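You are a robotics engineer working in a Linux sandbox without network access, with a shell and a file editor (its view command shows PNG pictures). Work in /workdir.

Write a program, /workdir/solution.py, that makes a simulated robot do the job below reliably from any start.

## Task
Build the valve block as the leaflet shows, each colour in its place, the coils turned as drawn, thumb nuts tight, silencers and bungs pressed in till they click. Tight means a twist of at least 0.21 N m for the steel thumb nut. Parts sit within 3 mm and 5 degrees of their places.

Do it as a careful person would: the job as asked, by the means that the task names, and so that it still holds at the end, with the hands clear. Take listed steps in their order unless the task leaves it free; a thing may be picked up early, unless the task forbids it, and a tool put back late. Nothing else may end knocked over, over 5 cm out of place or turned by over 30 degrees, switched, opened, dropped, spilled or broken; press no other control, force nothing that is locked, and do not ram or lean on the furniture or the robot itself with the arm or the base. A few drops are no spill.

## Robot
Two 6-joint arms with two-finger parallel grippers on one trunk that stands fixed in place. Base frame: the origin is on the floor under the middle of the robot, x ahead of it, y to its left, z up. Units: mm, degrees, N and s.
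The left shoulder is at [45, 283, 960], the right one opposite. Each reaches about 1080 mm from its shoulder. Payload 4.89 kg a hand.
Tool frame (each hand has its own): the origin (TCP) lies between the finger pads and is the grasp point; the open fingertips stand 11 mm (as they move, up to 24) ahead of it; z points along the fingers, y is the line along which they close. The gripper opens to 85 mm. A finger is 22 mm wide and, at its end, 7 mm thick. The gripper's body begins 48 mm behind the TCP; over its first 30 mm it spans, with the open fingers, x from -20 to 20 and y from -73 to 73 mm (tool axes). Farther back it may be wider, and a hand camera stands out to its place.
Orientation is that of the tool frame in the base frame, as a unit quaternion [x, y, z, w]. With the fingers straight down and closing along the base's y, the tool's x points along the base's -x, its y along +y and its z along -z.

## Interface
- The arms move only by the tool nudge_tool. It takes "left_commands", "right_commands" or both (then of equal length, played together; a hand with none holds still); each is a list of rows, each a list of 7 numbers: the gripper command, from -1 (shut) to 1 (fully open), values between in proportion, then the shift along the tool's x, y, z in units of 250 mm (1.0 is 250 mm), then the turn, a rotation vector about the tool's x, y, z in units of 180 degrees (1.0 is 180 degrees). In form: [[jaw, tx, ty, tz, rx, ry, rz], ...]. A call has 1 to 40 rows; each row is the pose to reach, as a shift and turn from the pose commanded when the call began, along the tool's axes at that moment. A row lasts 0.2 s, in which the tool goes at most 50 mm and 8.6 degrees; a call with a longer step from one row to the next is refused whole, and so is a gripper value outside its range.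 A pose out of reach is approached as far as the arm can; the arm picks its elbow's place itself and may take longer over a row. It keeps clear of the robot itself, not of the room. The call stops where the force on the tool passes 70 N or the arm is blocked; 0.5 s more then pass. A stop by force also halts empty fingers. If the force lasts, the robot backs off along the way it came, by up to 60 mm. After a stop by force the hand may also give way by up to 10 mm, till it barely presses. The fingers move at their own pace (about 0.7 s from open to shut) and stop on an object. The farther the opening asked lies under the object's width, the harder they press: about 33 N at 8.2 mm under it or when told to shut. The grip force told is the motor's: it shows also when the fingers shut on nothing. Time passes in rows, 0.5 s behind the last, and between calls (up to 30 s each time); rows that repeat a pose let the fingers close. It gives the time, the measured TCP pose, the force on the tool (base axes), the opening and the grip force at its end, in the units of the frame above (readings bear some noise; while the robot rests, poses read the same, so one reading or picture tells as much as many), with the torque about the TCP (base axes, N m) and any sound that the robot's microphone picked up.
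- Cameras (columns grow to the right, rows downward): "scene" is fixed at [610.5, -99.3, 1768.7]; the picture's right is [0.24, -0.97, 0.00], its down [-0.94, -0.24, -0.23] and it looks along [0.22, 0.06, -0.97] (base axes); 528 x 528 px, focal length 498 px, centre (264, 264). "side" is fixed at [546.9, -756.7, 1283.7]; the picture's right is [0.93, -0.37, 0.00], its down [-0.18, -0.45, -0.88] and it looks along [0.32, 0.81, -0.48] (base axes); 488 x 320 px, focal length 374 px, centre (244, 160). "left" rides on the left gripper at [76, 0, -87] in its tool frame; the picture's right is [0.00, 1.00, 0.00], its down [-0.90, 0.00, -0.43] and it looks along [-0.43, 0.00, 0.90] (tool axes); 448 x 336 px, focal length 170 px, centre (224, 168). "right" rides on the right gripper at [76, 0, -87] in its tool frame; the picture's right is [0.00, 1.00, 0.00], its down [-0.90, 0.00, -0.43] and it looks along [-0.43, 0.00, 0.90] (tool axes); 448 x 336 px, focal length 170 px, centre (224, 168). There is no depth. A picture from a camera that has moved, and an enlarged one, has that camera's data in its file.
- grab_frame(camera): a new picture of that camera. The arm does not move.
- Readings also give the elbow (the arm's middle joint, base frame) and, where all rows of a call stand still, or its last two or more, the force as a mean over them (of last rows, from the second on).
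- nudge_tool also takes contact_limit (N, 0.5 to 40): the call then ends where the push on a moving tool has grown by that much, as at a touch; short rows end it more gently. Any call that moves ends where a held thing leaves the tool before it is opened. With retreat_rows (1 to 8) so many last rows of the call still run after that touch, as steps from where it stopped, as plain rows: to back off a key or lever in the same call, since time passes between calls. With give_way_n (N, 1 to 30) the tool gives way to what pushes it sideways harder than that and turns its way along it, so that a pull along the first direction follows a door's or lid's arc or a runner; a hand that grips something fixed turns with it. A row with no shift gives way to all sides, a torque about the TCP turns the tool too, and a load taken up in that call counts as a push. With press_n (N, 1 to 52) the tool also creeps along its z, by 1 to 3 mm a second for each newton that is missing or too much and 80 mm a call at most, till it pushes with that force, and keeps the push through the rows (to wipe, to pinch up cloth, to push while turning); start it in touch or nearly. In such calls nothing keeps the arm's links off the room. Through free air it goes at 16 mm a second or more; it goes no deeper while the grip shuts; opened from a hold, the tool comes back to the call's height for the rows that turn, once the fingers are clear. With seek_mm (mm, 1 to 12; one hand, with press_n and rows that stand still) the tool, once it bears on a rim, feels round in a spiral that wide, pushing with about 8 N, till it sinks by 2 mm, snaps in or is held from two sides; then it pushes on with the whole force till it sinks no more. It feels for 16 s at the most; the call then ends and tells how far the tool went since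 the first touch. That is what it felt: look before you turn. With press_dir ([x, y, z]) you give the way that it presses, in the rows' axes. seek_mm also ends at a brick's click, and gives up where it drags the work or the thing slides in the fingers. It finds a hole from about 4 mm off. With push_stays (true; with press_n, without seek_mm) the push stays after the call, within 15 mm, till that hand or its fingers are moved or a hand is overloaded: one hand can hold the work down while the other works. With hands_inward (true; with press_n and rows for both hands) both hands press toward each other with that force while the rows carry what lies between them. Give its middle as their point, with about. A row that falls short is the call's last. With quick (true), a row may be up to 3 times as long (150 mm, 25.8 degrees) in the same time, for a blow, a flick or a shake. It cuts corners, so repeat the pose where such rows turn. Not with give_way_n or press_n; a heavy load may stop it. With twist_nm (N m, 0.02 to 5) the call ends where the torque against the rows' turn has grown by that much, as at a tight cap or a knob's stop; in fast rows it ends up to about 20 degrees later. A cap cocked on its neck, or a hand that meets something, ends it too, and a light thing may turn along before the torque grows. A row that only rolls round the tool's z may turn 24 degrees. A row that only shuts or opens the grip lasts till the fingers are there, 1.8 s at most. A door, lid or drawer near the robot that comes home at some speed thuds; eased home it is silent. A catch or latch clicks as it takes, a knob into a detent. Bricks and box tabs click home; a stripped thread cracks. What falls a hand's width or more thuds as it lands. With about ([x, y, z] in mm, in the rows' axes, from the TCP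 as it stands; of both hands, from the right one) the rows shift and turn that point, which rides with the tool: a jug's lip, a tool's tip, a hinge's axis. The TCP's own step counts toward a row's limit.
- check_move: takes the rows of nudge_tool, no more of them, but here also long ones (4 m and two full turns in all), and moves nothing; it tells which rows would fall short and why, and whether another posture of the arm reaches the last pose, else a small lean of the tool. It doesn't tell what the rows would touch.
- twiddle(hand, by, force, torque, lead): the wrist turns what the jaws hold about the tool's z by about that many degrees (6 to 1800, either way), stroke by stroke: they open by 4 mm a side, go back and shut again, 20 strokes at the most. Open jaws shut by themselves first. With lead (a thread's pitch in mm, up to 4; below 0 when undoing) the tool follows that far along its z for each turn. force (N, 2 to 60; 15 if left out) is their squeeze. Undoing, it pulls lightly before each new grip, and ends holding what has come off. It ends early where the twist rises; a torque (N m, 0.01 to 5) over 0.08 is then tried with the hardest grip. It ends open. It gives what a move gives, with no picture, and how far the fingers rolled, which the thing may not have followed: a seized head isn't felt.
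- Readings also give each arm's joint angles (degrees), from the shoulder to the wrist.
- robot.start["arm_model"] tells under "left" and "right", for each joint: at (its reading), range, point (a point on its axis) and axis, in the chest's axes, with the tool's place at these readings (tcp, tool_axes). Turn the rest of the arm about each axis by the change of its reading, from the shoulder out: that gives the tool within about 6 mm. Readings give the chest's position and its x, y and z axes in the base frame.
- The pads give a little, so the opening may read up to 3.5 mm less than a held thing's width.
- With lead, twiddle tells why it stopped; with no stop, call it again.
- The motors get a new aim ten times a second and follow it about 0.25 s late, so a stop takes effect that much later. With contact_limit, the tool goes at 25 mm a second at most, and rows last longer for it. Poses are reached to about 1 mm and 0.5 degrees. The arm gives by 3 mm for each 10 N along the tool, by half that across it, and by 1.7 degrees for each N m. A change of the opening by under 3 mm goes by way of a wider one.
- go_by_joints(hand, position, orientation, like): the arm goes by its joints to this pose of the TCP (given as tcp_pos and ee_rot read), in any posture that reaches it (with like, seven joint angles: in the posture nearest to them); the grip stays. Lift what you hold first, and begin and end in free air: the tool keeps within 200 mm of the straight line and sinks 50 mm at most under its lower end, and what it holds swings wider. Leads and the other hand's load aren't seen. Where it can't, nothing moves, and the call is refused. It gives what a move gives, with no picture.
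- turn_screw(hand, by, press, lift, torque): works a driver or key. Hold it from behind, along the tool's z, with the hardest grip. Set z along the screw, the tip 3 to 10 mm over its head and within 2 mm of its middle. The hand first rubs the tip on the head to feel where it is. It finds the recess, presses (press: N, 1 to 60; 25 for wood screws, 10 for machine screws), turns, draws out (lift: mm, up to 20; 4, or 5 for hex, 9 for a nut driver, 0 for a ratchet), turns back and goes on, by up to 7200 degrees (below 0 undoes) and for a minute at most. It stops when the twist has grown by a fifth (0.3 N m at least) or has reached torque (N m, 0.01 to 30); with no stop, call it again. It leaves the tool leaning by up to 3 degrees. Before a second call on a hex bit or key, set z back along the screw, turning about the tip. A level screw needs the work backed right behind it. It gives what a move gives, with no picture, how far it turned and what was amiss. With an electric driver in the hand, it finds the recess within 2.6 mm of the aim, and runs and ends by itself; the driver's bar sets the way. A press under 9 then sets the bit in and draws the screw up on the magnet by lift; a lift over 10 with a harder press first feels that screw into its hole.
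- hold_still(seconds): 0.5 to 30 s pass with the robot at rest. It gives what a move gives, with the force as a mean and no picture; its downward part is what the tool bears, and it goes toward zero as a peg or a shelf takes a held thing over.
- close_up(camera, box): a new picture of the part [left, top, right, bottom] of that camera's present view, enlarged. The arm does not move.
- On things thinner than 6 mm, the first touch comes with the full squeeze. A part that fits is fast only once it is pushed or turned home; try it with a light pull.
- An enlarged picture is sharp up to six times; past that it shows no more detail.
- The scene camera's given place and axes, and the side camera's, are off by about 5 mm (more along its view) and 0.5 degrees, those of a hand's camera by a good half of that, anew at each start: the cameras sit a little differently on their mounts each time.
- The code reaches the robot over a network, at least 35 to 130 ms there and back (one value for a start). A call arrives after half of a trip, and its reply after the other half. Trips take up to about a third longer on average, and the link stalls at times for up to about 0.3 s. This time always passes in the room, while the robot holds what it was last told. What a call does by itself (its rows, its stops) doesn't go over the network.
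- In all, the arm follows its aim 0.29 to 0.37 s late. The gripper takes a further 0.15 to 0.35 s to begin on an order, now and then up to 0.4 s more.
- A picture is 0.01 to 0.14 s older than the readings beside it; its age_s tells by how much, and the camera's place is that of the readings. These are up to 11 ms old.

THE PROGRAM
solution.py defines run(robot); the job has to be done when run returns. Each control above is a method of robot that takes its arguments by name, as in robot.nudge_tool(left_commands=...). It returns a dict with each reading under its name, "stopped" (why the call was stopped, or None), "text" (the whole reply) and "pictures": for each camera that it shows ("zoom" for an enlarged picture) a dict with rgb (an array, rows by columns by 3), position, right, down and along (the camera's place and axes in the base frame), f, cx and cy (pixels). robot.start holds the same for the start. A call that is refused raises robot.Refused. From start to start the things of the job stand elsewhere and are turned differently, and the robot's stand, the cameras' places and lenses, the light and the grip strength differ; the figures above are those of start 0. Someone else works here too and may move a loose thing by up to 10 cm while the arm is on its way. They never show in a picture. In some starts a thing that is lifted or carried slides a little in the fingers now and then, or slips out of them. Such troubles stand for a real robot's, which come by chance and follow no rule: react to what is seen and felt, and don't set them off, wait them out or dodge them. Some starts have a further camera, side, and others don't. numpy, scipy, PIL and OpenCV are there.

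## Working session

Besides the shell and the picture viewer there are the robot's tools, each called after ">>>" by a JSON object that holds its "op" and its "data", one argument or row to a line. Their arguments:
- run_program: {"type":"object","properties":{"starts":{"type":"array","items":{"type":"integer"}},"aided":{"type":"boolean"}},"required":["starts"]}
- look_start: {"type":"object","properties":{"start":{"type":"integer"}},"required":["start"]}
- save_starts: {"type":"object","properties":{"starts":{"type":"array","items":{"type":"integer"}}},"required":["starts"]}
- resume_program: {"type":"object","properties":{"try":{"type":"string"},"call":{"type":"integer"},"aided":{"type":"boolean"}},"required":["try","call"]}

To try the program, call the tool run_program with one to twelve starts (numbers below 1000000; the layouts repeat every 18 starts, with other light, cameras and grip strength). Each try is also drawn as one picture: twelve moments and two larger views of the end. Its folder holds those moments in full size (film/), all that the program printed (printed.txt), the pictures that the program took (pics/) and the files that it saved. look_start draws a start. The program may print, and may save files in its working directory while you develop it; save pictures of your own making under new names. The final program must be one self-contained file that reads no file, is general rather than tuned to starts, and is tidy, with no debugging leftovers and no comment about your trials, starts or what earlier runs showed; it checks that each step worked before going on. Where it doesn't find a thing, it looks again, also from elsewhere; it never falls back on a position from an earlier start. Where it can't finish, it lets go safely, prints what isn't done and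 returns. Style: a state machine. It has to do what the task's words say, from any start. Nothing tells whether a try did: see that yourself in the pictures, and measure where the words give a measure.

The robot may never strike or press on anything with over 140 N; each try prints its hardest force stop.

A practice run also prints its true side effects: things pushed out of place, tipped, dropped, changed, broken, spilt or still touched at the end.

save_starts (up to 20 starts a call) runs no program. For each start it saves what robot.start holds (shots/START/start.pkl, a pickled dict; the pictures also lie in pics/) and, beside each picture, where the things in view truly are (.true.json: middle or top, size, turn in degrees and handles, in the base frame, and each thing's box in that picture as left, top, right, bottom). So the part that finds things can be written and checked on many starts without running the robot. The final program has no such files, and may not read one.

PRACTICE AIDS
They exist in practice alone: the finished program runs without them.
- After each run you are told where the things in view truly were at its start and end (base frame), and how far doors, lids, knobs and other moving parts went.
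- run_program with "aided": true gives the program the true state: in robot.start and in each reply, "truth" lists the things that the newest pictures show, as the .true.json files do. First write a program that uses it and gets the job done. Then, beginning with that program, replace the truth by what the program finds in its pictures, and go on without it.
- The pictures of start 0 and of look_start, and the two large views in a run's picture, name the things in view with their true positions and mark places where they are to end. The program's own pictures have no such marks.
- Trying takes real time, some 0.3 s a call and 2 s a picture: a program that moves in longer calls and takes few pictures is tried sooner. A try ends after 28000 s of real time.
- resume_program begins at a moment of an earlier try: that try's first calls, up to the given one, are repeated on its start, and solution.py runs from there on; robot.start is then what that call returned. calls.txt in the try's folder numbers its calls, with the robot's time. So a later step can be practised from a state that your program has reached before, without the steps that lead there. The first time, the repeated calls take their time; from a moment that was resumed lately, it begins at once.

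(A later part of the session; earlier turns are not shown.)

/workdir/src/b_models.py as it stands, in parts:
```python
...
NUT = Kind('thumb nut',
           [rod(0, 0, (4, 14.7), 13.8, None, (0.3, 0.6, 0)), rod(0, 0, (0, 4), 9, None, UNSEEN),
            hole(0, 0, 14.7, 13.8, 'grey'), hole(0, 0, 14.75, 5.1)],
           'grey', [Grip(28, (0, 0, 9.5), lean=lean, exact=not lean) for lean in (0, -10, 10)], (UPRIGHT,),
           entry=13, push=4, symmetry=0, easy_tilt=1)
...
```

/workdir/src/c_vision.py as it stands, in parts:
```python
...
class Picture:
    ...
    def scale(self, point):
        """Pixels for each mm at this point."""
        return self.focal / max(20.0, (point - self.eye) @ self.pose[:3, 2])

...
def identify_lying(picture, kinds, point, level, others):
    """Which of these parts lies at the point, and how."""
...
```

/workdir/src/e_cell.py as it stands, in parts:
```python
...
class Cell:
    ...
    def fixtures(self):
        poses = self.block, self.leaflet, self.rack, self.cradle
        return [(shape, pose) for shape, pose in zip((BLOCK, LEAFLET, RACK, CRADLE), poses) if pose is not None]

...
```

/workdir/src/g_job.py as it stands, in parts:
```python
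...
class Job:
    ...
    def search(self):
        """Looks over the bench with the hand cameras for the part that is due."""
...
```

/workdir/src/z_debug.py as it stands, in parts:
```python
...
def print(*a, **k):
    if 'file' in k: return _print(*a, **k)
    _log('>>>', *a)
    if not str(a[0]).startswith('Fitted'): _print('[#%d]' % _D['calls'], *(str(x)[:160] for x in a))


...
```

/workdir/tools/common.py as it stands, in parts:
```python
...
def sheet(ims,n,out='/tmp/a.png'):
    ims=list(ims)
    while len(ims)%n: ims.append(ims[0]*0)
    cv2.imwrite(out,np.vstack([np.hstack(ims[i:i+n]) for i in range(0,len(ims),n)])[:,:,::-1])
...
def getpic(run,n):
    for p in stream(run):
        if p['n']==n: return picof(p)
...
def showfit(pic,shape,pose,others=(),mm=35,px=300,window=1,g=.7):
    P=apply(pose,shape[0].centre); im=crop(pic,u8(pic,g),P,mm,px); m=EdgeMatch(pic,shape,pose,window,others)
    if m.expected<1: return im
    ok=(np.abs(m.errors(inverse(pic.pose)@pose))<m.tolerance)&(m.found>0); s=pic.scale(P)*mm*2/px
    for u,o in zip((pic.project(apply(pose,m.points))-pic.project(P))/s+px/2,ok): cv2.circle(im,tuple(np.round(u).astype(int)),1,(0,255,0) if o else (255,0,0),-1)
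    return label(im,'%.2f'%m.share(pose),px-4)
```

>>> {"op": "run_program", "data": {
  "starts": [0,4,7,12],
  "aided": true
}}

```text
start 0: the program ran to its end; ended at 1217 s after 485 calls; force stops 0; side effects: none; picture: runs/011_start0/film.png
truly, at the start (base frame, mm): red air valve middle [803.0, 288.0, 774.0], turned 169.0 degrees; solenoid coil middle [1007.0, -173.0, 753.0], turned -15.0 degrees; blue air valve middle [695.0, 83.0, 774.0], turned 166.0 degrees; solenoid coil middle [843.0, -190.0, 753.0], turned 70.0 degrees; blue air valve middle [1084.0, 219.0, 774.0], turned 22.0 degrees; solenoid coil middle [945.0, 63.0, 753.0], turned -61.0 degrees; green air valve middle [831.0, 198.0, 774.0], turned 146.0 degrees; solenoid coil middle [647.0, -210.0, 753.0], turned 122.0 degrees; yellow clamp bar middle [943.0, -240.0, 758.0], turned -90.0 degrees; steel thumb nut middle [881.0, -354.0, 747.0], turned -39.0 degrees; steel thumb nut middle [973.0, -9.0, 747.0], turned 99.0 degrees; bronze silencer middle [953.0, 319.0, 764.0], turned -90.0 degrees; bronze silencer middle [953.0, 273.0, 764.0], turned -90.0 degrees; orange port bung middle [953.0, 227.0, 758.0], turned -90.0 degrees; orange port bung middle [953.0, 181.0, 758.0], turned -90.0 degrees
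truly, at the end (base frame, mm): red air valve middle [833.0, 69.0, 804.0], turned -90.0 degrees; solenoid coil middle [847.0, -23.0, 813.0], turned -90.0 degrees; blue air valve middle [833.0, 23.0, 804.0], turned -90.0 degrees; solenoid coil middle [846.0, 24.0, 813.0], turned -90.0 degrees; blue air valve middle [833.0, -23.0, 804.0], turned -90.0 degrees; solenoid coil middle [847.0, -69.0, 813.0], turned -90.0 degrees; green air valve middle [833.0, -69.0, 804.0], turned -89.0 degrees; solenoid coil middle [846.0, 68.0, 813.0], turned -90.0 degrees; yellow clamp bar middle [840.0, 0.0, 830.0], turned -90.0 degrees; steel thumb nut middle [840.0, 106.0, 842.0], turned -170.0 degrees; steel thumb nut middle [840.0, -106.0, 842.0], turned 70.0 degrees; bronze silencer middle [781.0, -78.0, 779.0], turned -45.0 degrees; bronze silencer middle [780.0, 78.0, 779.0], turned -165.0 degrees; orange port bung middle [780.0, -26.0, 772.0], turned -75.0 degrees; orange port bung middle [780.0, 26.0, 772.0], turned -90.0 degrees
[#485] fitted 15 t 1217.1 real 1520

start 4: the program ran to its end; ended at 954 s after 453 calls; force stops 0; side effects: none; picture: runs/011_start4/film.png
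truly, at the start (base frame, mm): red air valve middle [847.0, 318.0, 774.0], turned -141.0 degrees; solenoid coil middle [657.0, 45.0, 753.0], turned -100.0 degrees; blue air valve middle [981.0, 40.0, 774.0], turned 24.0 degrees; solenoid coil middle [733.0, 88.0, 753.0], turned -106.0 degrees; blue air valve middle [996.0, -61.0, 774.0], turned 105.0 degrees; solenoid coil middle [847.0, 194.0, 753.0], turned 1.0 degrees; green air valve middle [684.0, 198.0, 774.0], turned 97.0 degrees; solenoid coil middle [754.0, -213.0, 753.0], turned 3.0 degrees; yellow clamp bar middle [943.0, -240.0, 758.0], turned -90.0 degrees; steel thumb nut middle [1001.0, -301.0, 747.0], turned 159.0 degrees; steel thumb nut middle [831.0, -241.0, 747.0], turned -54.0 degrees; bronze silencer middle [953.0, 319.0, 764.0], turned -90.0 degrees; bronze silencer middle [953.0, 273.0, 764.0], turned -90.0 degrees; orange port bung middle [953.0, 227.0, 758.0], turned -90.0 degrees; orange port bung middle [953.0, 181.0, 758.0], turned -90.0 degrees
truly, at the end (base frame, mm): red air valve middle [833.0, 69.0, 804.0], turned -90.0 degrees; solenoid coil middle [847.0, 69.0, 813.0], turned -90.0 degrees; blue air valve middle [833.0, 23.0, 804.0], turned -90.0 degrees; solenoid coil middle [845.0, -69.0, 813.0], turned -89.0 degrees; blue air valve middle [833.0, -23.0, 804.0], turned -90.0 degrees; solenoid coil middle [846.0, 24.0, 813.0], turned -90.0 degrees; green air valve middle [833.0, -69.0, 804.0], turned -90.0 degrees; solenoid coil middle [846.0, -22.0, 813.0], turned -90.0 degrees; yellow clamp bar middle [839.0, 1.0, 830.0], turned -90.0 degrees; steel thumb nut middle [700.0, -156.0, 747.0], turned 158.0 degrees; steel thumb nut middle [840.0, 106.0, 842.0], turned 158.0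 degrees; bronze silencer middle [953.0, 319.0, 764.0], turned -90.0 degrees; bronze silencer middle [953.0, 273.0, 764.0], turned -90.0 degrees; orange port bung middle [953.0, 227.0, 758.0], turned -90.0 degrees; orange port bung middle [953.0, 181.0, 758.0], turned -90.0 degrees
[#350] GRASP: the thumb nut is not in the fingers
[#453] fitted 10 t 954.4 real 1203

start 7: the program ran to its end; ended at 688 s after 386 calls; force stops 0; side effects: none; picture: runs/011_start7/film.png
truly, at the start (base frame, mm): red air valve middle [669.0, 342.0, 774.0], turned 178.0 degrees; solenoid coil middle [1042.0, 71.0, 753.0], turned -12.0 degrees; blue air valve middle [794.0, 7.0, 774.0], turned 143.0 degrees; solenoid coil middle [747.0, 359.0, 753.0], turned -162.0 degrees; blue air valve middle [814.0, 296.0, 774.0], turned -163.0 degrees; solenoid coil middle [751.0, 283.0, 753.0], turned -90.0 degrees; green air valve middle [691.0, 84.0, 774.0], turned -91.0 degrees; solenoid coil middle [893.0, 348.0, 753.0], turned 127.0 degrees; yellow clamp bar middle [990.0, 293.0, 758.0], turned 0.0 degrees; steel thumb nut middle [1067.0, 353.0, 747.0], turned -43.0 degrees; steel thumb nut middle [881.0, 71.0, 747.0], turned 2.0 degrees; bronze silencer middle [431.0, 303.0, 764.0], turned 0.0 degrees; bronze silencer middle [477.0, 303.0, 764.0], turned 0.0 degrees; orange port bung middle [523.0, 303.0, 758.0], turned 0.0 degrees; orange port bung middle [569.0, 303.0, 758.0], turned 0.0 degrees; valve block leaflet middle [749.0, 511.0, 873.0], turned 0.0 degrees
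truly, at the end (base frame, mm): red air valve middle [681.0, 183.0, 804.0], turned 0.0 degrees; solenoid coil middle [819.0, 196.0, 813.0], turned 1.0 degrees; blue air valve middle [727.0, 183.0, 804.0], turned 0.0 degrees; solenoid coil middle [773.0, 196.0, 813.0], turned 0.0 degrees; blue air valve middle [773.0, 183.0, 804.0], turned 0.0 degrees; solenoid coil middle [680.0, 196.0, 813.0], turned -1.0 degrees; green air valve middle [819.0, 183.0, 804.0], turned 0.0 degrees; solenoid coil middle [727.0, 196.0, 813.0], turned 0.0 degrees; yellow clamp bar middle [751.0, 190.0, 830.0], turned 0.0 degrees; steel thumb nut middle [1067.0, 353.0, 747.0], turned -43.0 degrees; steel thumb nut middle [881.0, 71.0, 747.0], turned 2.0 degrees; bronze silencer middle [431.0, 303.0, 764.0], turned 0.0 degrees; bronze silencer middle [477.0, 303.0, 764.0], turned 0.0 degrees; orange port bung middle [523.0, 303.0, 758.0], turned 0.0 degrees; orange port bung middle [569.0, 303.0, 758.0], turned 0.0 degrees
[#212] GRASP: the coil is not in the fingers
[#386] fitted 9 t 687.6 real 929

start 12: the program ran to its end; ended at 1355 s after 569 calls; force stops 0; side effects: none; picture: runs/011_start12/film.png
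truly, at the start (base frame, mm): red air valve middle [849.0, -108.0, 774.0], turned 65.0 degrees; solenoid coil middle [968.0, -136.0, 753.0], turned -21.0 degrees; blue air valve middle [655.0, -64.0, 774.0], turned -64.0 degrees; solenoid coil middle [881.0, -204.0, 753.0], turned 45.0 degrees; blue air valve middle [915.0, -25.0, 774.0], turned 15.0 degrees; solenoid coil middle [821.0, -407.0, 753.0], turned 22.0 degrees; green air valve middle [476.0, 27.0, 774.0], turned -53.0 degrees; solenoid coil middle [887.0, -502.0, 753.0], turned -151.0 degrees; yellow clamp bar middle [1049.0, -281.0, 758.0], turned -45.0 degrees; steel thumb nut middle [1010.0, -384.0, 747.0], turned 153.0 degrees; steel thumb nut middle [753.0, -289.0, 747.0], turned -52.0 degrees; bronze silencer middle [660.0, 122.0, 764.0], turned -45.0 degrees; bronze silencer middle [693.0, 89.0, 764.0], turned -45.0 degrees; orange port bung middle [725.0, 57.0, 758.0], turned -45.0 degrees; orange port bung middle [758.0, 24.0, 758.0], turned -45.0 degrees
truly, at the end (base frame, mm): red air valve middle [752.0, -140.0, 804.0], turned -44.0 degrees; solenoid coil middle [827.0, -195.0, 813.0], turned -45.0 degrees; blue air valve middle [785.0, -172.0, 804.0], turned -45.0 degrees; solenoid coil middle [859.0, -228.0, 813.0], turned 135.0 degrees; blue air valve middle [817.0, -205.0, 804.0], turned -45.0 degrees; solenoid coil middle [761.0, -130.0, 813.0], turned -45.0 degrees; green air valve middle [850.0, -237.0, 804.0], turned -45.0 degrees; solenoid coil middle [794.0, -163.0, 813.0], turned -45.0 degrees; yellow clamp bar middle [805.0, -183.0, 830.0], turned -45.0 degrees; steel thumb nut middle [881.0, -259.0, 842.0], turned 38.0 degrees; steel thumb nut middle [731.0, -109.0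, 842.0], turned 179.0 degrees; bronze silencer middle [819.0, -281.0, 779.0], turned 15.0 degrees; bronze silencer middle [709.0, -171.0, 778.0], turned 105.0 degrees; orange port bung middle [782.0, -245.0, 772.0], turned 135.0 degrees; orange port bung middle [745.0, -208.0, 772.0], turned -105.0 degrees
[#259] PUT_DOWN: the right arm stopped short: stopped in row 6 (right hand): the held thing left the tool; the commanded pose is now the measured one
[#335] PRESS_HOME: the clamp bar does not go home
[#409] CARRY: the right arm stopped short: stopped in row 1 (right hand): the held thing left the tool; the commanded pose is now the measured one
[#537] PRESS_HOME: the bung does not go home
[#569] fitted 15 t 1355.3 real 1820
```

```bash
cd /workdir; cat > tools/lg.sh <<'E'
#!/bin/bash
# lg.sh run from to
awk -v a=$2 -v b=$3 '{ if (match($0,/#[0-9]+/)) n=substr($0,RSTART+1,RLENGTH-1)+0; if (n>=a && n<=b) print }' /workdir/runs/$1/log.txt | sed -e 's/the force on the tool changed by as much as was asked.*/TOUCH/' -e "s/{'contact_limit': 4.5}/CL/" -e 's/  */ /g' | cut -c1-${4:-190}
E
chmod +x tools/lg.sh; tools/lg.sh 011_start4 338 385
```

```text
 #338 nudge l 2 t807 [840.9, 106.2, 864.7] F [-0.1, -0.4, -0.2] w 41.2 
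== CHECK_SEAT #338 t807 real 1033
 #339 nudge l 5 t809 [840.7, 106.2, 909.2] F [-0.8, 0.0, 0.5] w 41.2 
 #340 nudge l 1 t810 [840.7, 106.2, 909.3] F [0.2, 0.4, 0.1] w 41.2 
 #341 pic left
 truth [840.0, 106.0, 842.0] 158.0 0 [834.0, 849.0]
 seat [ 0.3 -0.1 0. 0. 0. 0. ] 0.69
>>> Fitted: thumb nut
== CHOOSE #341 t810 real 1037
== APPROACH #341 t810 real 1037 thumb nut right w28 tilt 15/15 cost 7.2 [1002.4 -300.5 740.1] [ 700.9 -154.7 740.1] [-5.1 0. 28.6]
 #342 nudge l 19 t816 [329.6, 327.0, 1060.9] F [-0.7, -0.2, 0.3] w 41.2 
 #343 go_by l 0 t817 [329.8, 330.2, 1060.3] F [-0.2, -0.4, 0.5] w 41.2 
 #344 nudge r 18 t821 [997.9, -300.8, 891.9] F [0.5, -0.2, -0.6] w 36.9 
 #345 go_by r 0 t822 [997.7, -300.6, 892.2] F [0.3, 0.1, 0.7] w 36.9 
 #346 nudge r 4 t824 [997.5, -300.7, 845.8] F [-0.2, 0.6, 0.7] w 36.9 
 #347 pic right
 truth [1001.0, -301.0, 747.0] 159.0 0 [740.0, 755.0]
 see thumb nut [1002.5 -300.9 740.1] 0.0 tilt 0 0.88 0.79 True
== GRASP #347 t824 real 1049 thumb nut right w28 tilt 15/15 cost 5.1 [1002.5 -300.9 740.1] [ 700.9 -154.7 740.1] [-5.1 0. 28.6]
 #348 nudge r 3 t826 [998.0, -301.1, 841.1] F [-0.7, 0.8, 0.2] w 36.9 
 #349 nudge r 20 t831 [997.5, -300.7, 768.8] F [0.2, 1.0, -0.2] w 36.9 CL 
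 #350 nudge r 1 t832 [997.5, -300.7, 768.9] F [0.1, -0.3, 0.6] w 0.1 
>>> GRASP: the thumb nut is not in the fingers
== RECOVER #350 t832 real 1056
 #351 nudge r 1 t834 [997.5, -300.7, 768.9] F [-0.6, 0.0, 0.0] w 36.9 
== SURVEY #351 t834 real 1057
 #352 nudge r 7 t836 [997.3, -300.6, 892.3] F [0.5, 0.4, 0.3] w 36.9 
 #353 nudge r 18 t842 [330.8, -329.5, 1061.1] F [0.8, 0.2, 0.7] w 36.9 
 #354 go_by r 0 t844 [330.1, -330.2, 1059.9] F [0.2, 0.1, -0.1] w 36.9 
 #355 pic scene
 see thumb nut [1030.1 -234. 740.1] 0.0 tilt 0 0.87 0.84 True
== CHOOSE #355 t844 real 1066
== APPROACH #355 t844 real 1067 thumb nut right w28 tilt 22/22 cost 7.8 [1030.1 -234. 740.1] [ 700.9 -154.7 740.1] [-8. 0. 28.7]
 #356 nudge r 19 t850 [1023.0, -236.1, 892.5] F [0.0, 0.7, -0.2] w 36.9 
 #357 go_by r 0 t851 [1023.0, -236.2, 892.4] F [-0.4, -1.3, -0.3] w 36.9 
 #358 nudge r 4 t852 [1022.7, -236.1, 846.5] F [-0.3, 0.4, 0.7] w 36.9 
 #359 pic right
 truth [1028.0, -233.0, 747.0] 159.0 0 [740.0, 755.0]
 see thumb nut [1030.1 -232.6 740.1] 0.0 tilt 0 0.87 0.70 True
== GRASP #359 t852 real 1074 thumb nut right w28 tilt 22/22 cost 5.7 [1030.1 -232.6 740.1] [ 700.9 -154.7 740.1] [-8. 0. 28.7]
 #360 nudge r 3 t855 [1022.5, -234.8, 841.6] F [-0.3, -0.1, 0.0] w 36.9 
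 #361 nudge r 20 t860 [1022.3, -234.5, 769.2] F [-1.3, -0.2, 0.8] w 36.9 CL 
 #362 nudge r 1 t861 [1022.3, -234.5, 769.1] F [-0.6, -0.5, 0.2] w 27.7 
== CARRY #362 t861 real 1081
 #363 nudge r 7 t863 [1022.2, -234.7, 895.1] F [-0.1, 0.1, -1.5] w 27.7 
 #364 nudge r 9 t866 [693.5, -157.2, 896.1] F [-0.1, 0.5, -0.8] w 27.7 
 #365 go_by r 0 t867 [693.8, -157.2, 895.9] F [-0.1, -0.6, -1.1] w 27.7 
== PUT_DOWN #365 t867 real 1087
 #366 nudge r 6 t869 [693.2, -156.5, 794.3] F [-0.5, 0.1, 0.1] w 27.7 
 #367 nudge r 9 t872 [694.0, -157.2, 769.2] F [0.2, -0.5, 0.0] w 27.7 CL ["stopped in row 9 (right hand): TOUCH
 #368 nudge r 1 t873 [694.0, -157.3, 769.2] F [0.0, -0.7, 0.6] w 36.4 
 #369 nudge r 6 t875 [693.6, -156.9, 820.0] F [-0.2, -0.5, 0.4] w 36.4 
== CHOOSE #369 t875 real 1094
== APPROACH #369 t875 real 1095 thumb nut right w28 tilt 0/0 cost 1.5 [ 700.9 -154.7 740.1] [ 840.7 -105.7 834.1] [-0. 0. 26.3]
 #370 nudge r 6 t877 [693.2, -157.1, 892.0] F [-0.2, -0.1, -0.2] w 36.4 
 #371 nudge r 18 t882 [701.6, -154.7, 889.6] F [0.0, -0.1, 0.0] w 36.4 
 #372 go_by r 0 t883 [701.6, -154.5, 889.7] F [-0.8, 0.7, 0.3] w 36.4 
 #373 nudge r 4 t884 [700.9, -155.1, 843.7] F [0.4, -0.5, -0.5] w 36.4 
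 #374 pic right
 truth [700.0, -156.0, 747.0] 158.0 0 [740.0, 755.0]
 see thumb nut [ 700.6 -155.9 740.1] 0.0 tilt 0 0.96 0.28 False
 see thumb nut [ 700.6 -155.9 740.1] 0.0 tilt 0 0.96 0.28 False
 #375 pic right
 truth [700.0, -156.0, 747.0] 158.0 0 [740.0, 755.0]
 see thumb nut [ 700.7 -155.8 740.1] 0.0 tilt 0 0.96 0.91 True
== CHOOSE #375 t884 real 1103
== APPROACH #375 t884 real 1103 thumb nut right w28 tilt 0/0 cost 0.0 [ 700.7 -155.8 740.1] [ 840.7 -105.7 834.1] [-0. 0. 26.3]
 #376 nudge r 3 t887 [700.2, -155.7, 843.9] F [0.6, -0.3, 0.2] w 36.4 
 #377 pic right
 truth [700.0, -156.0, 747.0] 158.0 0 [740.0, 755.0]
 see thumb nut [ 700.8 -155.7 740.1] 0.0 tilt 0 0.96 0.26 False
 see thumb nut [ 700.8 -155.7 740.1] 0.0 tilt 0 0.96 0.26 False
 #378 pic right
 truth [700.0, -156.0, 747.0] 158.0 0 [740.0, 755.0]
 see thumb nut [ 700.8 -155.7 740.1] 0.0 tilt 0 0.97 0.93 True
== CHOOSE #378 t887 real 1107
== APPROACH #378 t887 real 1107 thumb nut right w28 tilt 0/0 cost 0.0 [ 700.8 -155.7 740.1] [ 840.7 -105.7 834.1] [-0. 0. 26.3]
 #379 nudge r 3 t889 [700.4, -155.5, 843.9] F [0.4, -0.4, 0.9] w 36.4 
 #380 pic right
 truth [700.0, -156.0, 747.0] 158.0 0 [740.0, 755.0]
 see thumb nut [ 700.8 -155.8 740.1] 0.0 tilt 0 0.96 0.28 False
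 see thumb nut [ 700.8 -155.8 740.1] 0.0 tilt 0 0.96 0.28 False
 #381 pic right
 truth [700.0, -156.0, 747.0] 158.0 0 [740.0, 755.0]
 see thumb nut [ 700.7 -155.7 740.1] 0.0 tilt 0 0.96 0.92 True
== CHOOSE #381 t889 real 1111
== APPROACH #381 t889 real 1111 thumb nut right w28 tilt 0/0 cost 0.0 [ 700.7 -155.7 740.1] [ 840.7 -105.7 834.1] [-0. 0. 26.3]
 #382 nudge r 3 t892 [700.6, -155.5, 843.9] F [0.3, -0.4, -0.3] w 36.4 
 #383 pic right
 truth [700.0, -156.0, 747.0] 158.0 0 [740.0, 755.0]
 see thumb nut [ 700.8 -155.7 740.1] 0.0 tilt 0 0.96 0.31 False
 see thumb nut [ 700.8 -155.7 740.1] 0.0 tilt 0 0.96 0.31 False
 #384 pic right
 truth [700.0, -156.0, 747.0] 158.0 0 [740.0, 755.0]
 see thumb nut [ 700.8 -155.6 740.1] 0.0 tilt 0 0.96 0.92 True
== CHOOSE #384 t892 real 1115
== APPROACH #384 t892 real 1115 thumb nut right w28 tilt 0/0 cost 0.0 [ 700.8 -155.6 740.1] [ 840.7 -105.7 834.1] [-0. 0. 26.3]
 #385 nudge r 3 t894 [700.7, -155.5, 844.1] F [-0.1, -0.1, 0.2] w 36.4 
```

View /workdir/runs/011_start0/film.png

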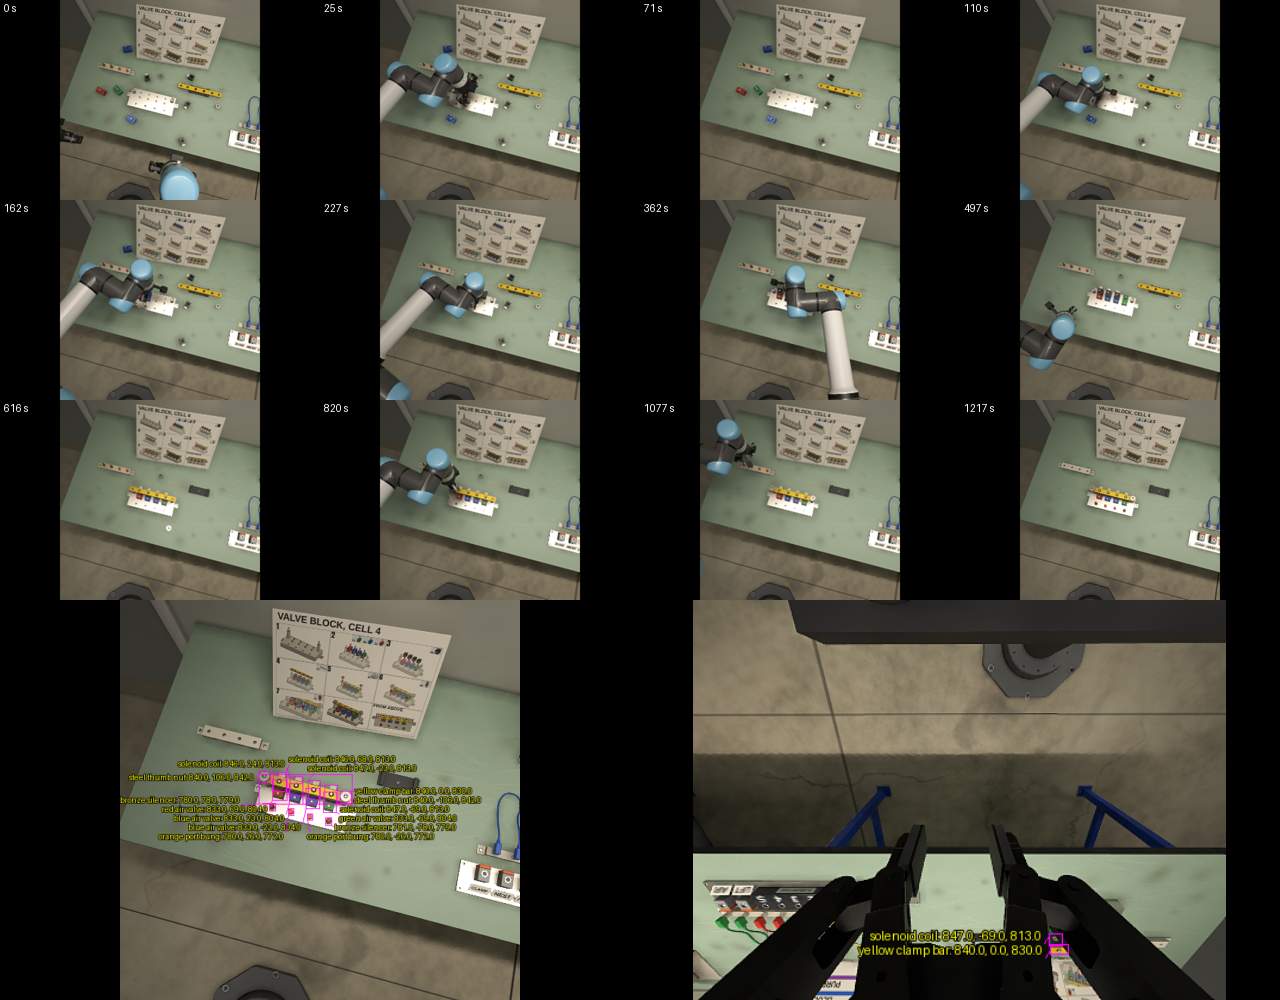

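```bash
cd /workdir; tools/lg.sh 011_start7 296 312; cat > /tmp/a.py <<'E'
exec(open('/workdir/tools/common.py').read())
ims=[]
for run,n,P in(('011_start4',374,[700,-156,747]),('011_start4',375,[700,-156,747]),('011_start7',381,[881,71,747]),('011_start7',382,[881,71,747])):
    r=getpic(run,n) or getpic(run,n+2)
    j,pic=r
    s=identify_lying(pic,[NUT],P,j.cell.level,j.cell.fixtures())
    ims.append(showfit(pic,NUT.shape,s.pose,j.cell.fixtures(),mm=25,g=1))
    print(pic.grain,pic.scale(np.array(P)),pic.rgb.shape,s.colours,s.edges)
sheet(ims,4)
E
python /tmp/a.py
```

```text
 #296 nudge l 1 t572 [746.8, 190.5, 900.1] F [-0.1, 0.8, 0.9] w 33.1 
 #297 pic left
 truth [751.0, 190.0, 830.0] 0.0 0 [826.0, 834.0]
 seat [-0.2 0.2 0. 0. 0. -0. ] 0.82
>>> Fitted: clamp bar
== CHOOSE #297 t572 real 742
== APPROACH #297 t572 real 744 thumb nut left w28 tilt 0/0 cost 1.5 [881.3 71.3 740.2] [643.8 190.5 834.2] [-0. 0. 26.3]
 #298 nudge l 7 t576 [880.0, 70.9, 890.0] F [0.3, 1.2, -0.5] w 33.1 
 #299 go_by l 0 t577 [881.2, 70.8, 890.3] F [-0.1, 0.3, 0.1] w 33.1 
 #300 nudge l 4 t579 [881.5, 71.2, 844.4] F [-0.1, -0.1, 0.2] w 37.3 
 #301 pic left
 truth [881.0, 71.0, 747.0] 2.0 0 [740.0, 755.0]
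 see thumb nut [881.2 71.5 740.2] 0.0 tilt 0 0.86 0.42 False
 see thumb nut [881.2 71.5 740.2] 0.0 tilt 0 0.86 0.42 False
 #302 pic left
 truth [881.0, 71.0, 747.0] 2.0 0 [740.0, 755.0]
 see thumb nut [880.8 71.2 740.2] 0.0 tilt 0 0.88 0.82 True
== CHOOSE #302 t579 real 752
== APPROACH #302 t579 real 754 thumb nut left w28 tilt 0/0 cost 0.0 [880.8 71.2 740.2] [643.8 190.5 834.2] [-0. 0. 26.3]
 #303 nudge l 3 t582 [881.3, 71.2, 844.4] F [0.7, -0.2, -0.7] w 37.3 
 #304 pic left
 truth [881.0, 71.0, 747.0] 2.0 0 [740.0, 755.0]
 see thumb nut [881.2 71.6 740.2] 0.0 tilt 0 0.86 0.43 False
 see thumb nut [881.2 71.6 740.2] 0.0 tilt 0 0.86 0.43 False
 #305 pic left
 truth [881.0, 71.0, 747.0] 2.0 0 [740.0, 755.0]
 see thumb nut [880.8 71.1 740.2] 0.0 tilt 0 0.88 0.83 True
== CHOOSE #305 t582 real 759
== APPROACH #305 t582 real 760 thumb nut left w28 tilt 0/0 cost 0.0 [880.8 71.1 740.2] [643.8 190.5 834.2] [-0. 0. 26.3]
 #306 nudge l 3 t586 [880.4, 71.3, 844.0] F [0.7, 0.2, 0.2] w 37.3 
 #307 pic left
 truth [881.0, 71.0, 747.0] 2.0 0 [740.0, 755.0]
 see thumb nut [881. 71.8 740.2] 0.0 tilt 0 0.86 0.42 False
 see thumb nut [881. 71.8 740.2] 0.0 tilt 0 0.86 0.42 False
 #308 pic left
 truth [881.0, 71.0, 747.0] 2.0 0 [740.0, 755.0]
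 see thumb nut [880.6 71.3 740.2] 0.0 tilt 0 0.89 0.77 True
== CHOOSE #308 t586 real 765
== APPROACH #308 t586 real 766 thumb nut left w28 tilt 0/0 cost 0.0 [880.6 71.3 740.2] [643.8 190.5 834.2] [-0. 0. 26.3]
 #309 nudge l 3 t590 [880.5, 71.3, 843.9] F [0.6, 0.5, 0.1] w 37.3 
 #310 pic left
 truth [881.0, 71.0, 747.0] 2.0 0 [740.0, 755.0]
 see thumb nut [881.1 71.8 740.2] 0.0 tilt 0 0.86 0.43 False
 see thumb nut [881.1 71.8 740.2] 0.0 tilt 0 0.86 0.43 False
 #311 pic left
 truth [881.0, 71.0, 747.0] 2.0 0 [740.0, 755.0]
 see thumb nut [880.5 71.4 740.2] 0.0 tilt 0 0.89 0.78 True
== CHOOSE #311 t590 real 771
== APPROACH #311 t590 real 772 thumb nut left w28 tilt 0/0 cost 0.0 [880.5 71.4 740.2] [643.8 190.5 834.2] [-0. 0. 26.3]
 #312 nudge l 3 t593 [880.4, 71.3, 844.1] F [-0.5, 0.7, 0.0] w 37.3 
1.6 2.3581483919262762 (336, 448, 3) 0.9562972745028409 0.2986111111111111
1.8079252243041992 0.8728335381623913 (336, 448, 3) 0.9555293173685561 0.9129464285714286
1.7653841972351074 0.8698110059754504 (336, 448, 3) 0.8877982680117611 0.7915742793791576
1.6 2.362925399747573 (336, 448, 3) 0.8603444399054645 0.4090909090909091
```

View /tmp/a.png

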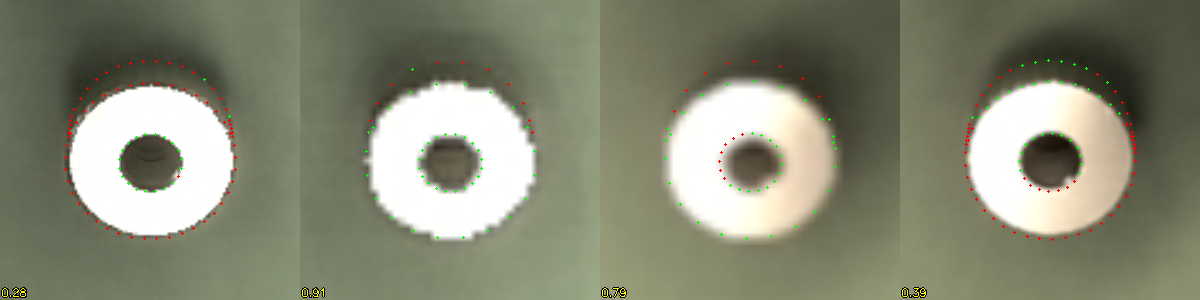

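```bash
cd /workdir; cat > tools/stats.py <<'E'
import sys,glob,re,collections,numpy as np
np.set_printoptions(precision=2,suppress=True,linewidth=200)
S=collections.defaultdict(list)
for pre in sys.argv[1:]:
  for f in sorted(glob.glob(f'/workdir/runs/{pre}*/log.txt')):
    kind=cam=None;run=f.split('/')[-2]; first=False
    for l in open(f):
        m=re.search(r'#(\d+)',l)
        if m: n=m.group(1)
        m=re.match(r'== (\w+) .*real \d+ ?(.*?)( left| right|$)',l)
        if m: state=m.group(1); kind=m.group(2).split()[-1] if m.group(2) else kind
        m=re.search(r'pic (\w+)',l)
        if m: cam='hand' if m.group(1) in('left','right') else m.group(1); first=True
        w=run+'#'+n
        m=re.search(r'see (.*?) \[.* ([\d.-]+) ([\d.]+) (True|False)',l)
        if m and (m.group(4)=='True' or state=='APPROACH' and m.group(1).endswith(kind)) and ' tilt 0 ' in l: k=m.group(1).split()[-1]; S['see-e',cam,k].append((float(m.group(3)),w)); S['see-c',cam,k].append((float(m.group(2)),w))
        m=re.search(r'held \[.*share ([\d.]+)',l)
        if m: S['held','',kind].append((float(m.group(1)),w))
        m=re.search(r'seat \[(.*)\] ([\d.]+)',l)
        if m: S['seat','',kind].append((float(m.group(2)),w)); S['seatoff','',kind].append((-np.linalg.norm(np.array(m.group(1).split(),float)[:2]),w))
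for k in sorted(S):
    v=np.array([a for a,_ in S[k]]); print(*k,len(v),np.percentile(v,[0,10,50,90]),min(S[k])[1])
E
python tools/stats.py 011; tools/lg.sh 011_start12 244 285 150 | grep -v "see coil"
```

```text
held  bar 12 [0.5  0.51 0.79 0.94] 011_start12#328
held  bung 10 [0.78 0.82 0.89 0.96] 011_start12#508
held  coil 40 [0.69 0.73 0.8  0.88] 011_start0#231
held  nut 12 [0.83 0.84 0.89 1.  ] 011_start12#440
held  silencer 8 [0.83 0.84 0.87 0.92] 011_start12#487
held  valve 45 [0.71 0.73 0.81 0.9 ] 011_start7#151
seat  bar 4 [0.79 0.8  0.82 0.86] 011_start0#309
seat  bung 4 [0.82 0.83 0.89 0.93] 011_start12#517
seat  coil 16 [0.62 0.64 0.77 0.93] 011_start12#201
seat  nut 5 [0.53 0.59 0.87 0.93] 011_start12#400
seat  silencer 4 [0.85 0.86 0.89 0.9 ] 011_start12#496
seat  valve 16 [0.71 0.76 0.86 0.94] 011_start12#178
seatoff  bar 4 [-1.02 -1.01 -0.77 -0.36] 011_start0#309
seatoff  bung 4 [-0.51 -0.48 -0.31 -0.2 ] 011_start12#566
seatoff  coil 16 [-1.27 -0.91 -0.55 -0.21] 011_start0#244
seatoff  nut 5 [-0.58 -0.57 -0.5  -0.21] 011_start0#396
seatoff  silencer 4 [-1.4  -1.22 -0.65 -0.22] 011_start0#439
seatoff  valve 16 [-0.54 -0.44 -0.32 -0.12] 011_start12#178
see-c hand bar 5 [0.77 0.82 1.   1.  ] 011_start0#293
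see-c hand bung 8 [0.84 0.85 0.91 0.94] 011_start12#501
see-c hand coil 30 [0.58 0.72 0.85 0.94] 011_start7#122
see-c hand nut 180 [0.74 0.86 0.9  0.96] 011_start0#354
see-c hand silencer 5 [0.98 0.98 0.99 0.99] 011_start0#423
see-c hand valve 21 [0.73 0.75 0.95 0.98] 011_start7#144
see-c scene bar 10 [0.99 0.99 1.   1.  ] 011_start0#45
see-c scene bung 11 [0.86 0.87 0.92 0.94] 011_start0#54
see-c scene coil 29 [0.82 0.86 0.94 0.97] 011_start4#47
see-c scene nut 13 [0.83 0.88 0.93 0.99] 011_start4#49
see-c scene silencer 12 [0.95 0.95 0.96 0.98] 011_start0#54
see-c scene valve 23 [0.75 0.88 0.93 0.96] 011_start0#46
see-e hand bar 5 [0.89 0.89 0.96 0.97] 011_start4#283
see-e hand bung 8 [0.6  0.68 0.8  0.85] 011_start12#501
see-e hand coil 30 [0.4  0.57 0.78 0.86] 011_start12#58
see-e hand nut 180 [0.26 0.28 0.42 0.92] 011_start4#377
see-e hand silencer 5 [0.75 0.75 0.82 0.84] 011_start12#457
see-e hand valve 21 [0.81 0.86 0.91 0.96] 011_start12#119
see-e scene bar 10 [0.86 0.86 0.89 0.97] 011_start12#49
see-e scene bung 11 [0.88 0.91 0.94 0.94] 011_start7#49
see-e scene coil 29 [0.58 0.65 0.8  0.95] 011_start12#266
see-e scene nut 13 [0.59 0.71 0.77 0.83] 011_start12#53
see-e scene silencer 12 [0.81 0.81 0.85 0.91] 011_start12#51
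see-e scene valve 23 [0.6  0.78 0.88 0.92] 011_start0#46
 #244 nudge r 4 t427 [822.8, -191.6, 872.4] F [0.2, -0.5, 0.3] w 51.2 
 #245 nudge r 1 t428 [822.9, -191.6, 872.7] F [0.0, 1.0, -0.2] w 51.2 
 #246 pic right
 truth [827.0, -195.0, 813.0] -45.0 0 [800.0, 826.0]
 seat [-0.1 0.3 0. 0. 0. -0.1] 0.87
>>> Fitted: coil
== CHOOSE #246 t428 real 615
== APPROACH #246 t428 real 624 coil right w33 tilt 21/21 cost 18.1 [ 885.7 -207.4 739.9] [ 621.6 -217.6 739.9] [ 4.1 -7.4 36.8]
 #247 nudge r 4 t439 [823.2, -192.4, 889.4] F [0.4, -0.5, -0.1] w 51.2 
 #248 nudge r 14 t443 [886.2, -199.2, 896.5] F [-0.3, 0.3, 0.6] w 51.2 
 #249 go_by r 0 t444 [886.4, -199.2, 897.6] F [-0.8, 0.7, -0.1] w 51.2 
 #250 nudge r 4 t445 [886.8, -198.9, 850.7] F [0.4, -0.7, 0.2] w 41.8 
 #251 pic right
 truth [827.0, -195.0, 813.0] -45.0 0 [800.0, 826.0]
== GRASP #251 t445 real 645 coil right w46 tilt 21/21 cost 23.1 [ 876.4 -216.4 752.9] [ 572.8 -119.1 752.9] [-19.7 10.8 20.9]
 #252 nudge r 3 t454 [883.9, -194.3, 845.2] F [0.1, -0.1, -0.4] w 55.3 
 #253 nudge r 20 t459 [883.9, -194.1, 772.9] F [0.0, 0.5, -0.2] w 55.3 CL 
 #254 nudge r 1 t461 [884.0, -194.1, 773.7] F [-0.5, 0.0, 2.6] w 45.0 
== CARRY #254 t461 real 656
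 #255 nudge r 8 t463 [884.6, -195.4, 900.6] F [0.2, -0.5, -1.0] w 44.3 
 #256 nudge r 20 t468 [567.1, -119.1, 901.0] F [-0.1, -0.2, -0.7] w 43.2 
 #257 nudge r 1 t469 [550.3, -116.4, 899.9] F [0.0, 0.0, -0.3] w 43.2 
 #258 go_by r 0 t470 [549.6, -117.5, 900.8] F [0.1, -0.2, 0.4] w 43.2 
== PUT_DOWN #258 t470 real 668
 #259 nudge r 6 t472 [548.5, -118.5, 800.0] F [0.1, 0.2, 0.9] w 0.1 ['heard: thud', 'stopped in row 6 (right hand): the held thing left the tool; the 
>>> PUT_DOWN: the right arm stopped short: stopped in row 6 (right hand): the held thing left the tool; the commanded pose is now the measured one
== RECOVER #259 t472 real 670
 #260 hold_ r 0 t474 [548.5, -118.5, 800.2] F [0.1, 0.0, -0.9] w 0.1 
 #261 nudge r 1 t475 [548.6, -118.5, 800.3] F [0.0, 0.3, 0.0] w 55.0 
== SURVEY #261 t475 real 673
 #262 nudge r 6 t477 [548.3, -119.5, 895.2] F [0.9, 0.3, 0.2] w 55.0 
 #263 nudge r 20 t482 [363.1, -318.1, 1036.9] F [-0.6, -0.3, 0.3] w 55.0 
 #264 nudge r 3 t484 [329.8, -329.1, 1060.1] F [-0.4, -0.1, 0.3] w 55.0 
 #265 go_by r 0 t484 [330.0, -329.9, 1060.1] F [0.3, -0.4, -0.3] w 55.0 
 #266 pic scene
== CHOOSE #266 t484 real 682
== APPROACH #266 t484 real 686 coil right w42 tilt 38/52 cost 9.3 [634.3 -47. 752.9] [576.6 37.4 739.9] [-13.7 6. 24.5]
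 #267 nudge r 15 t494 [628.9, -70.7, 889.1] F [-0.2, 0.3, 0.1] w 55.0 
 #268 go_by r 0 t495 [628.3, -71.8, 889.0] F [0.3, -0.2, 0.2] w 55.0 
 #269 nudge r 4 t496 [627.6, -72.2, 844.1] F [0.0, 0.2, 0.9] w 51.2 
 #270 pic right
 truth [633.0, -63.0, 753.0] -41.0 90 [740.0, 766.0]
== GRASP #270 t496 real 699 coil right w42 tilt 38/52 cost 7.2 [634.9 -46.7 752.9] [576.6 37.4 739.9] [-13.7 6. 24.5]
 #271 nudge r 3 t501 [628.1, -71.2, 838.9] F [0.2, 0.6, 0.7] w 51.2 
 #272 nudge r 20 t506 [629.4, -71.3, 766.9] F [-0.1, 0.1, -0.7] w 51.2 CL 
 #273 nudge r 1 t508 [629.3, -71.3, 766.9] F [0.8, -0.5, 0.6] w 42.1 
== CARRY #273 t508 real 708
 #274 nudge r 8 t511 [629.1, -72.8, 893.9] F [0.5, 0.4, -0.8] w 42.1 
 #275 nudge r 20 t515 [583.9, 3.5, 901.7] F [0.4, 1.0, -0.8] w 42.1 
 #276 nudge r 6 t517 [570.2, 23.6, 892.0] F [0.2, 0.8, -0.4] w 42.1 
 #277 go_by r 0 t518 [570.2, 23.4, 891.9] F [0.5, 0.2, -0.8] w 42.1 
== PUT_DOWN #277 t518 real 721
 #278 nudge r 6 t520 [570.5, 23.4, 790.2] F [0.6, -0.2, 0.4] w 42.1 
 #279 nudge r 9 t523 [570.6, 23.9, 762.5] F [0.4, 0.5, 0.0] w 42.1 CL ["stopped in row 9 (right hand): TOUCH
 #280 nudge r 1 t524 [570.6, 24.0, 762.6] F [0.5, 1.1, -0.5] w 50.8 
 #281 nudge r 5 t526 [570.0, 23.3, 812.1] F [0.6, 0.2, 0.6] w 50.8 
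== CHOOSE #281 t526 real 731
== APPROACH #281 t526 real 732 coil right w42 tilt 0/0 cost 1.5 [576.6 37.4 739.9] [ 855.4 -231.3 799.9] [-0. 6. 27.2]
 #282 nudge r 6 t530 [570.8, 22.7, 887.3] F [0.7, 0.1, 0.0] w 50.8 
 #283 nudge r 20 t534 [570.5, 38.5, 899.1] F [0.1, -1.5, 0.2] w 50.8 
 #284 nudge r 14 t538 [570.5, 37.4, 888.0] F [0.0, 0.1, 0.0] w 50.8 
 #285 go_by r 0 t539 [570.6, 37.4, 888.1] F [-0.5, 0.3, -0.1] w 50.8 
```

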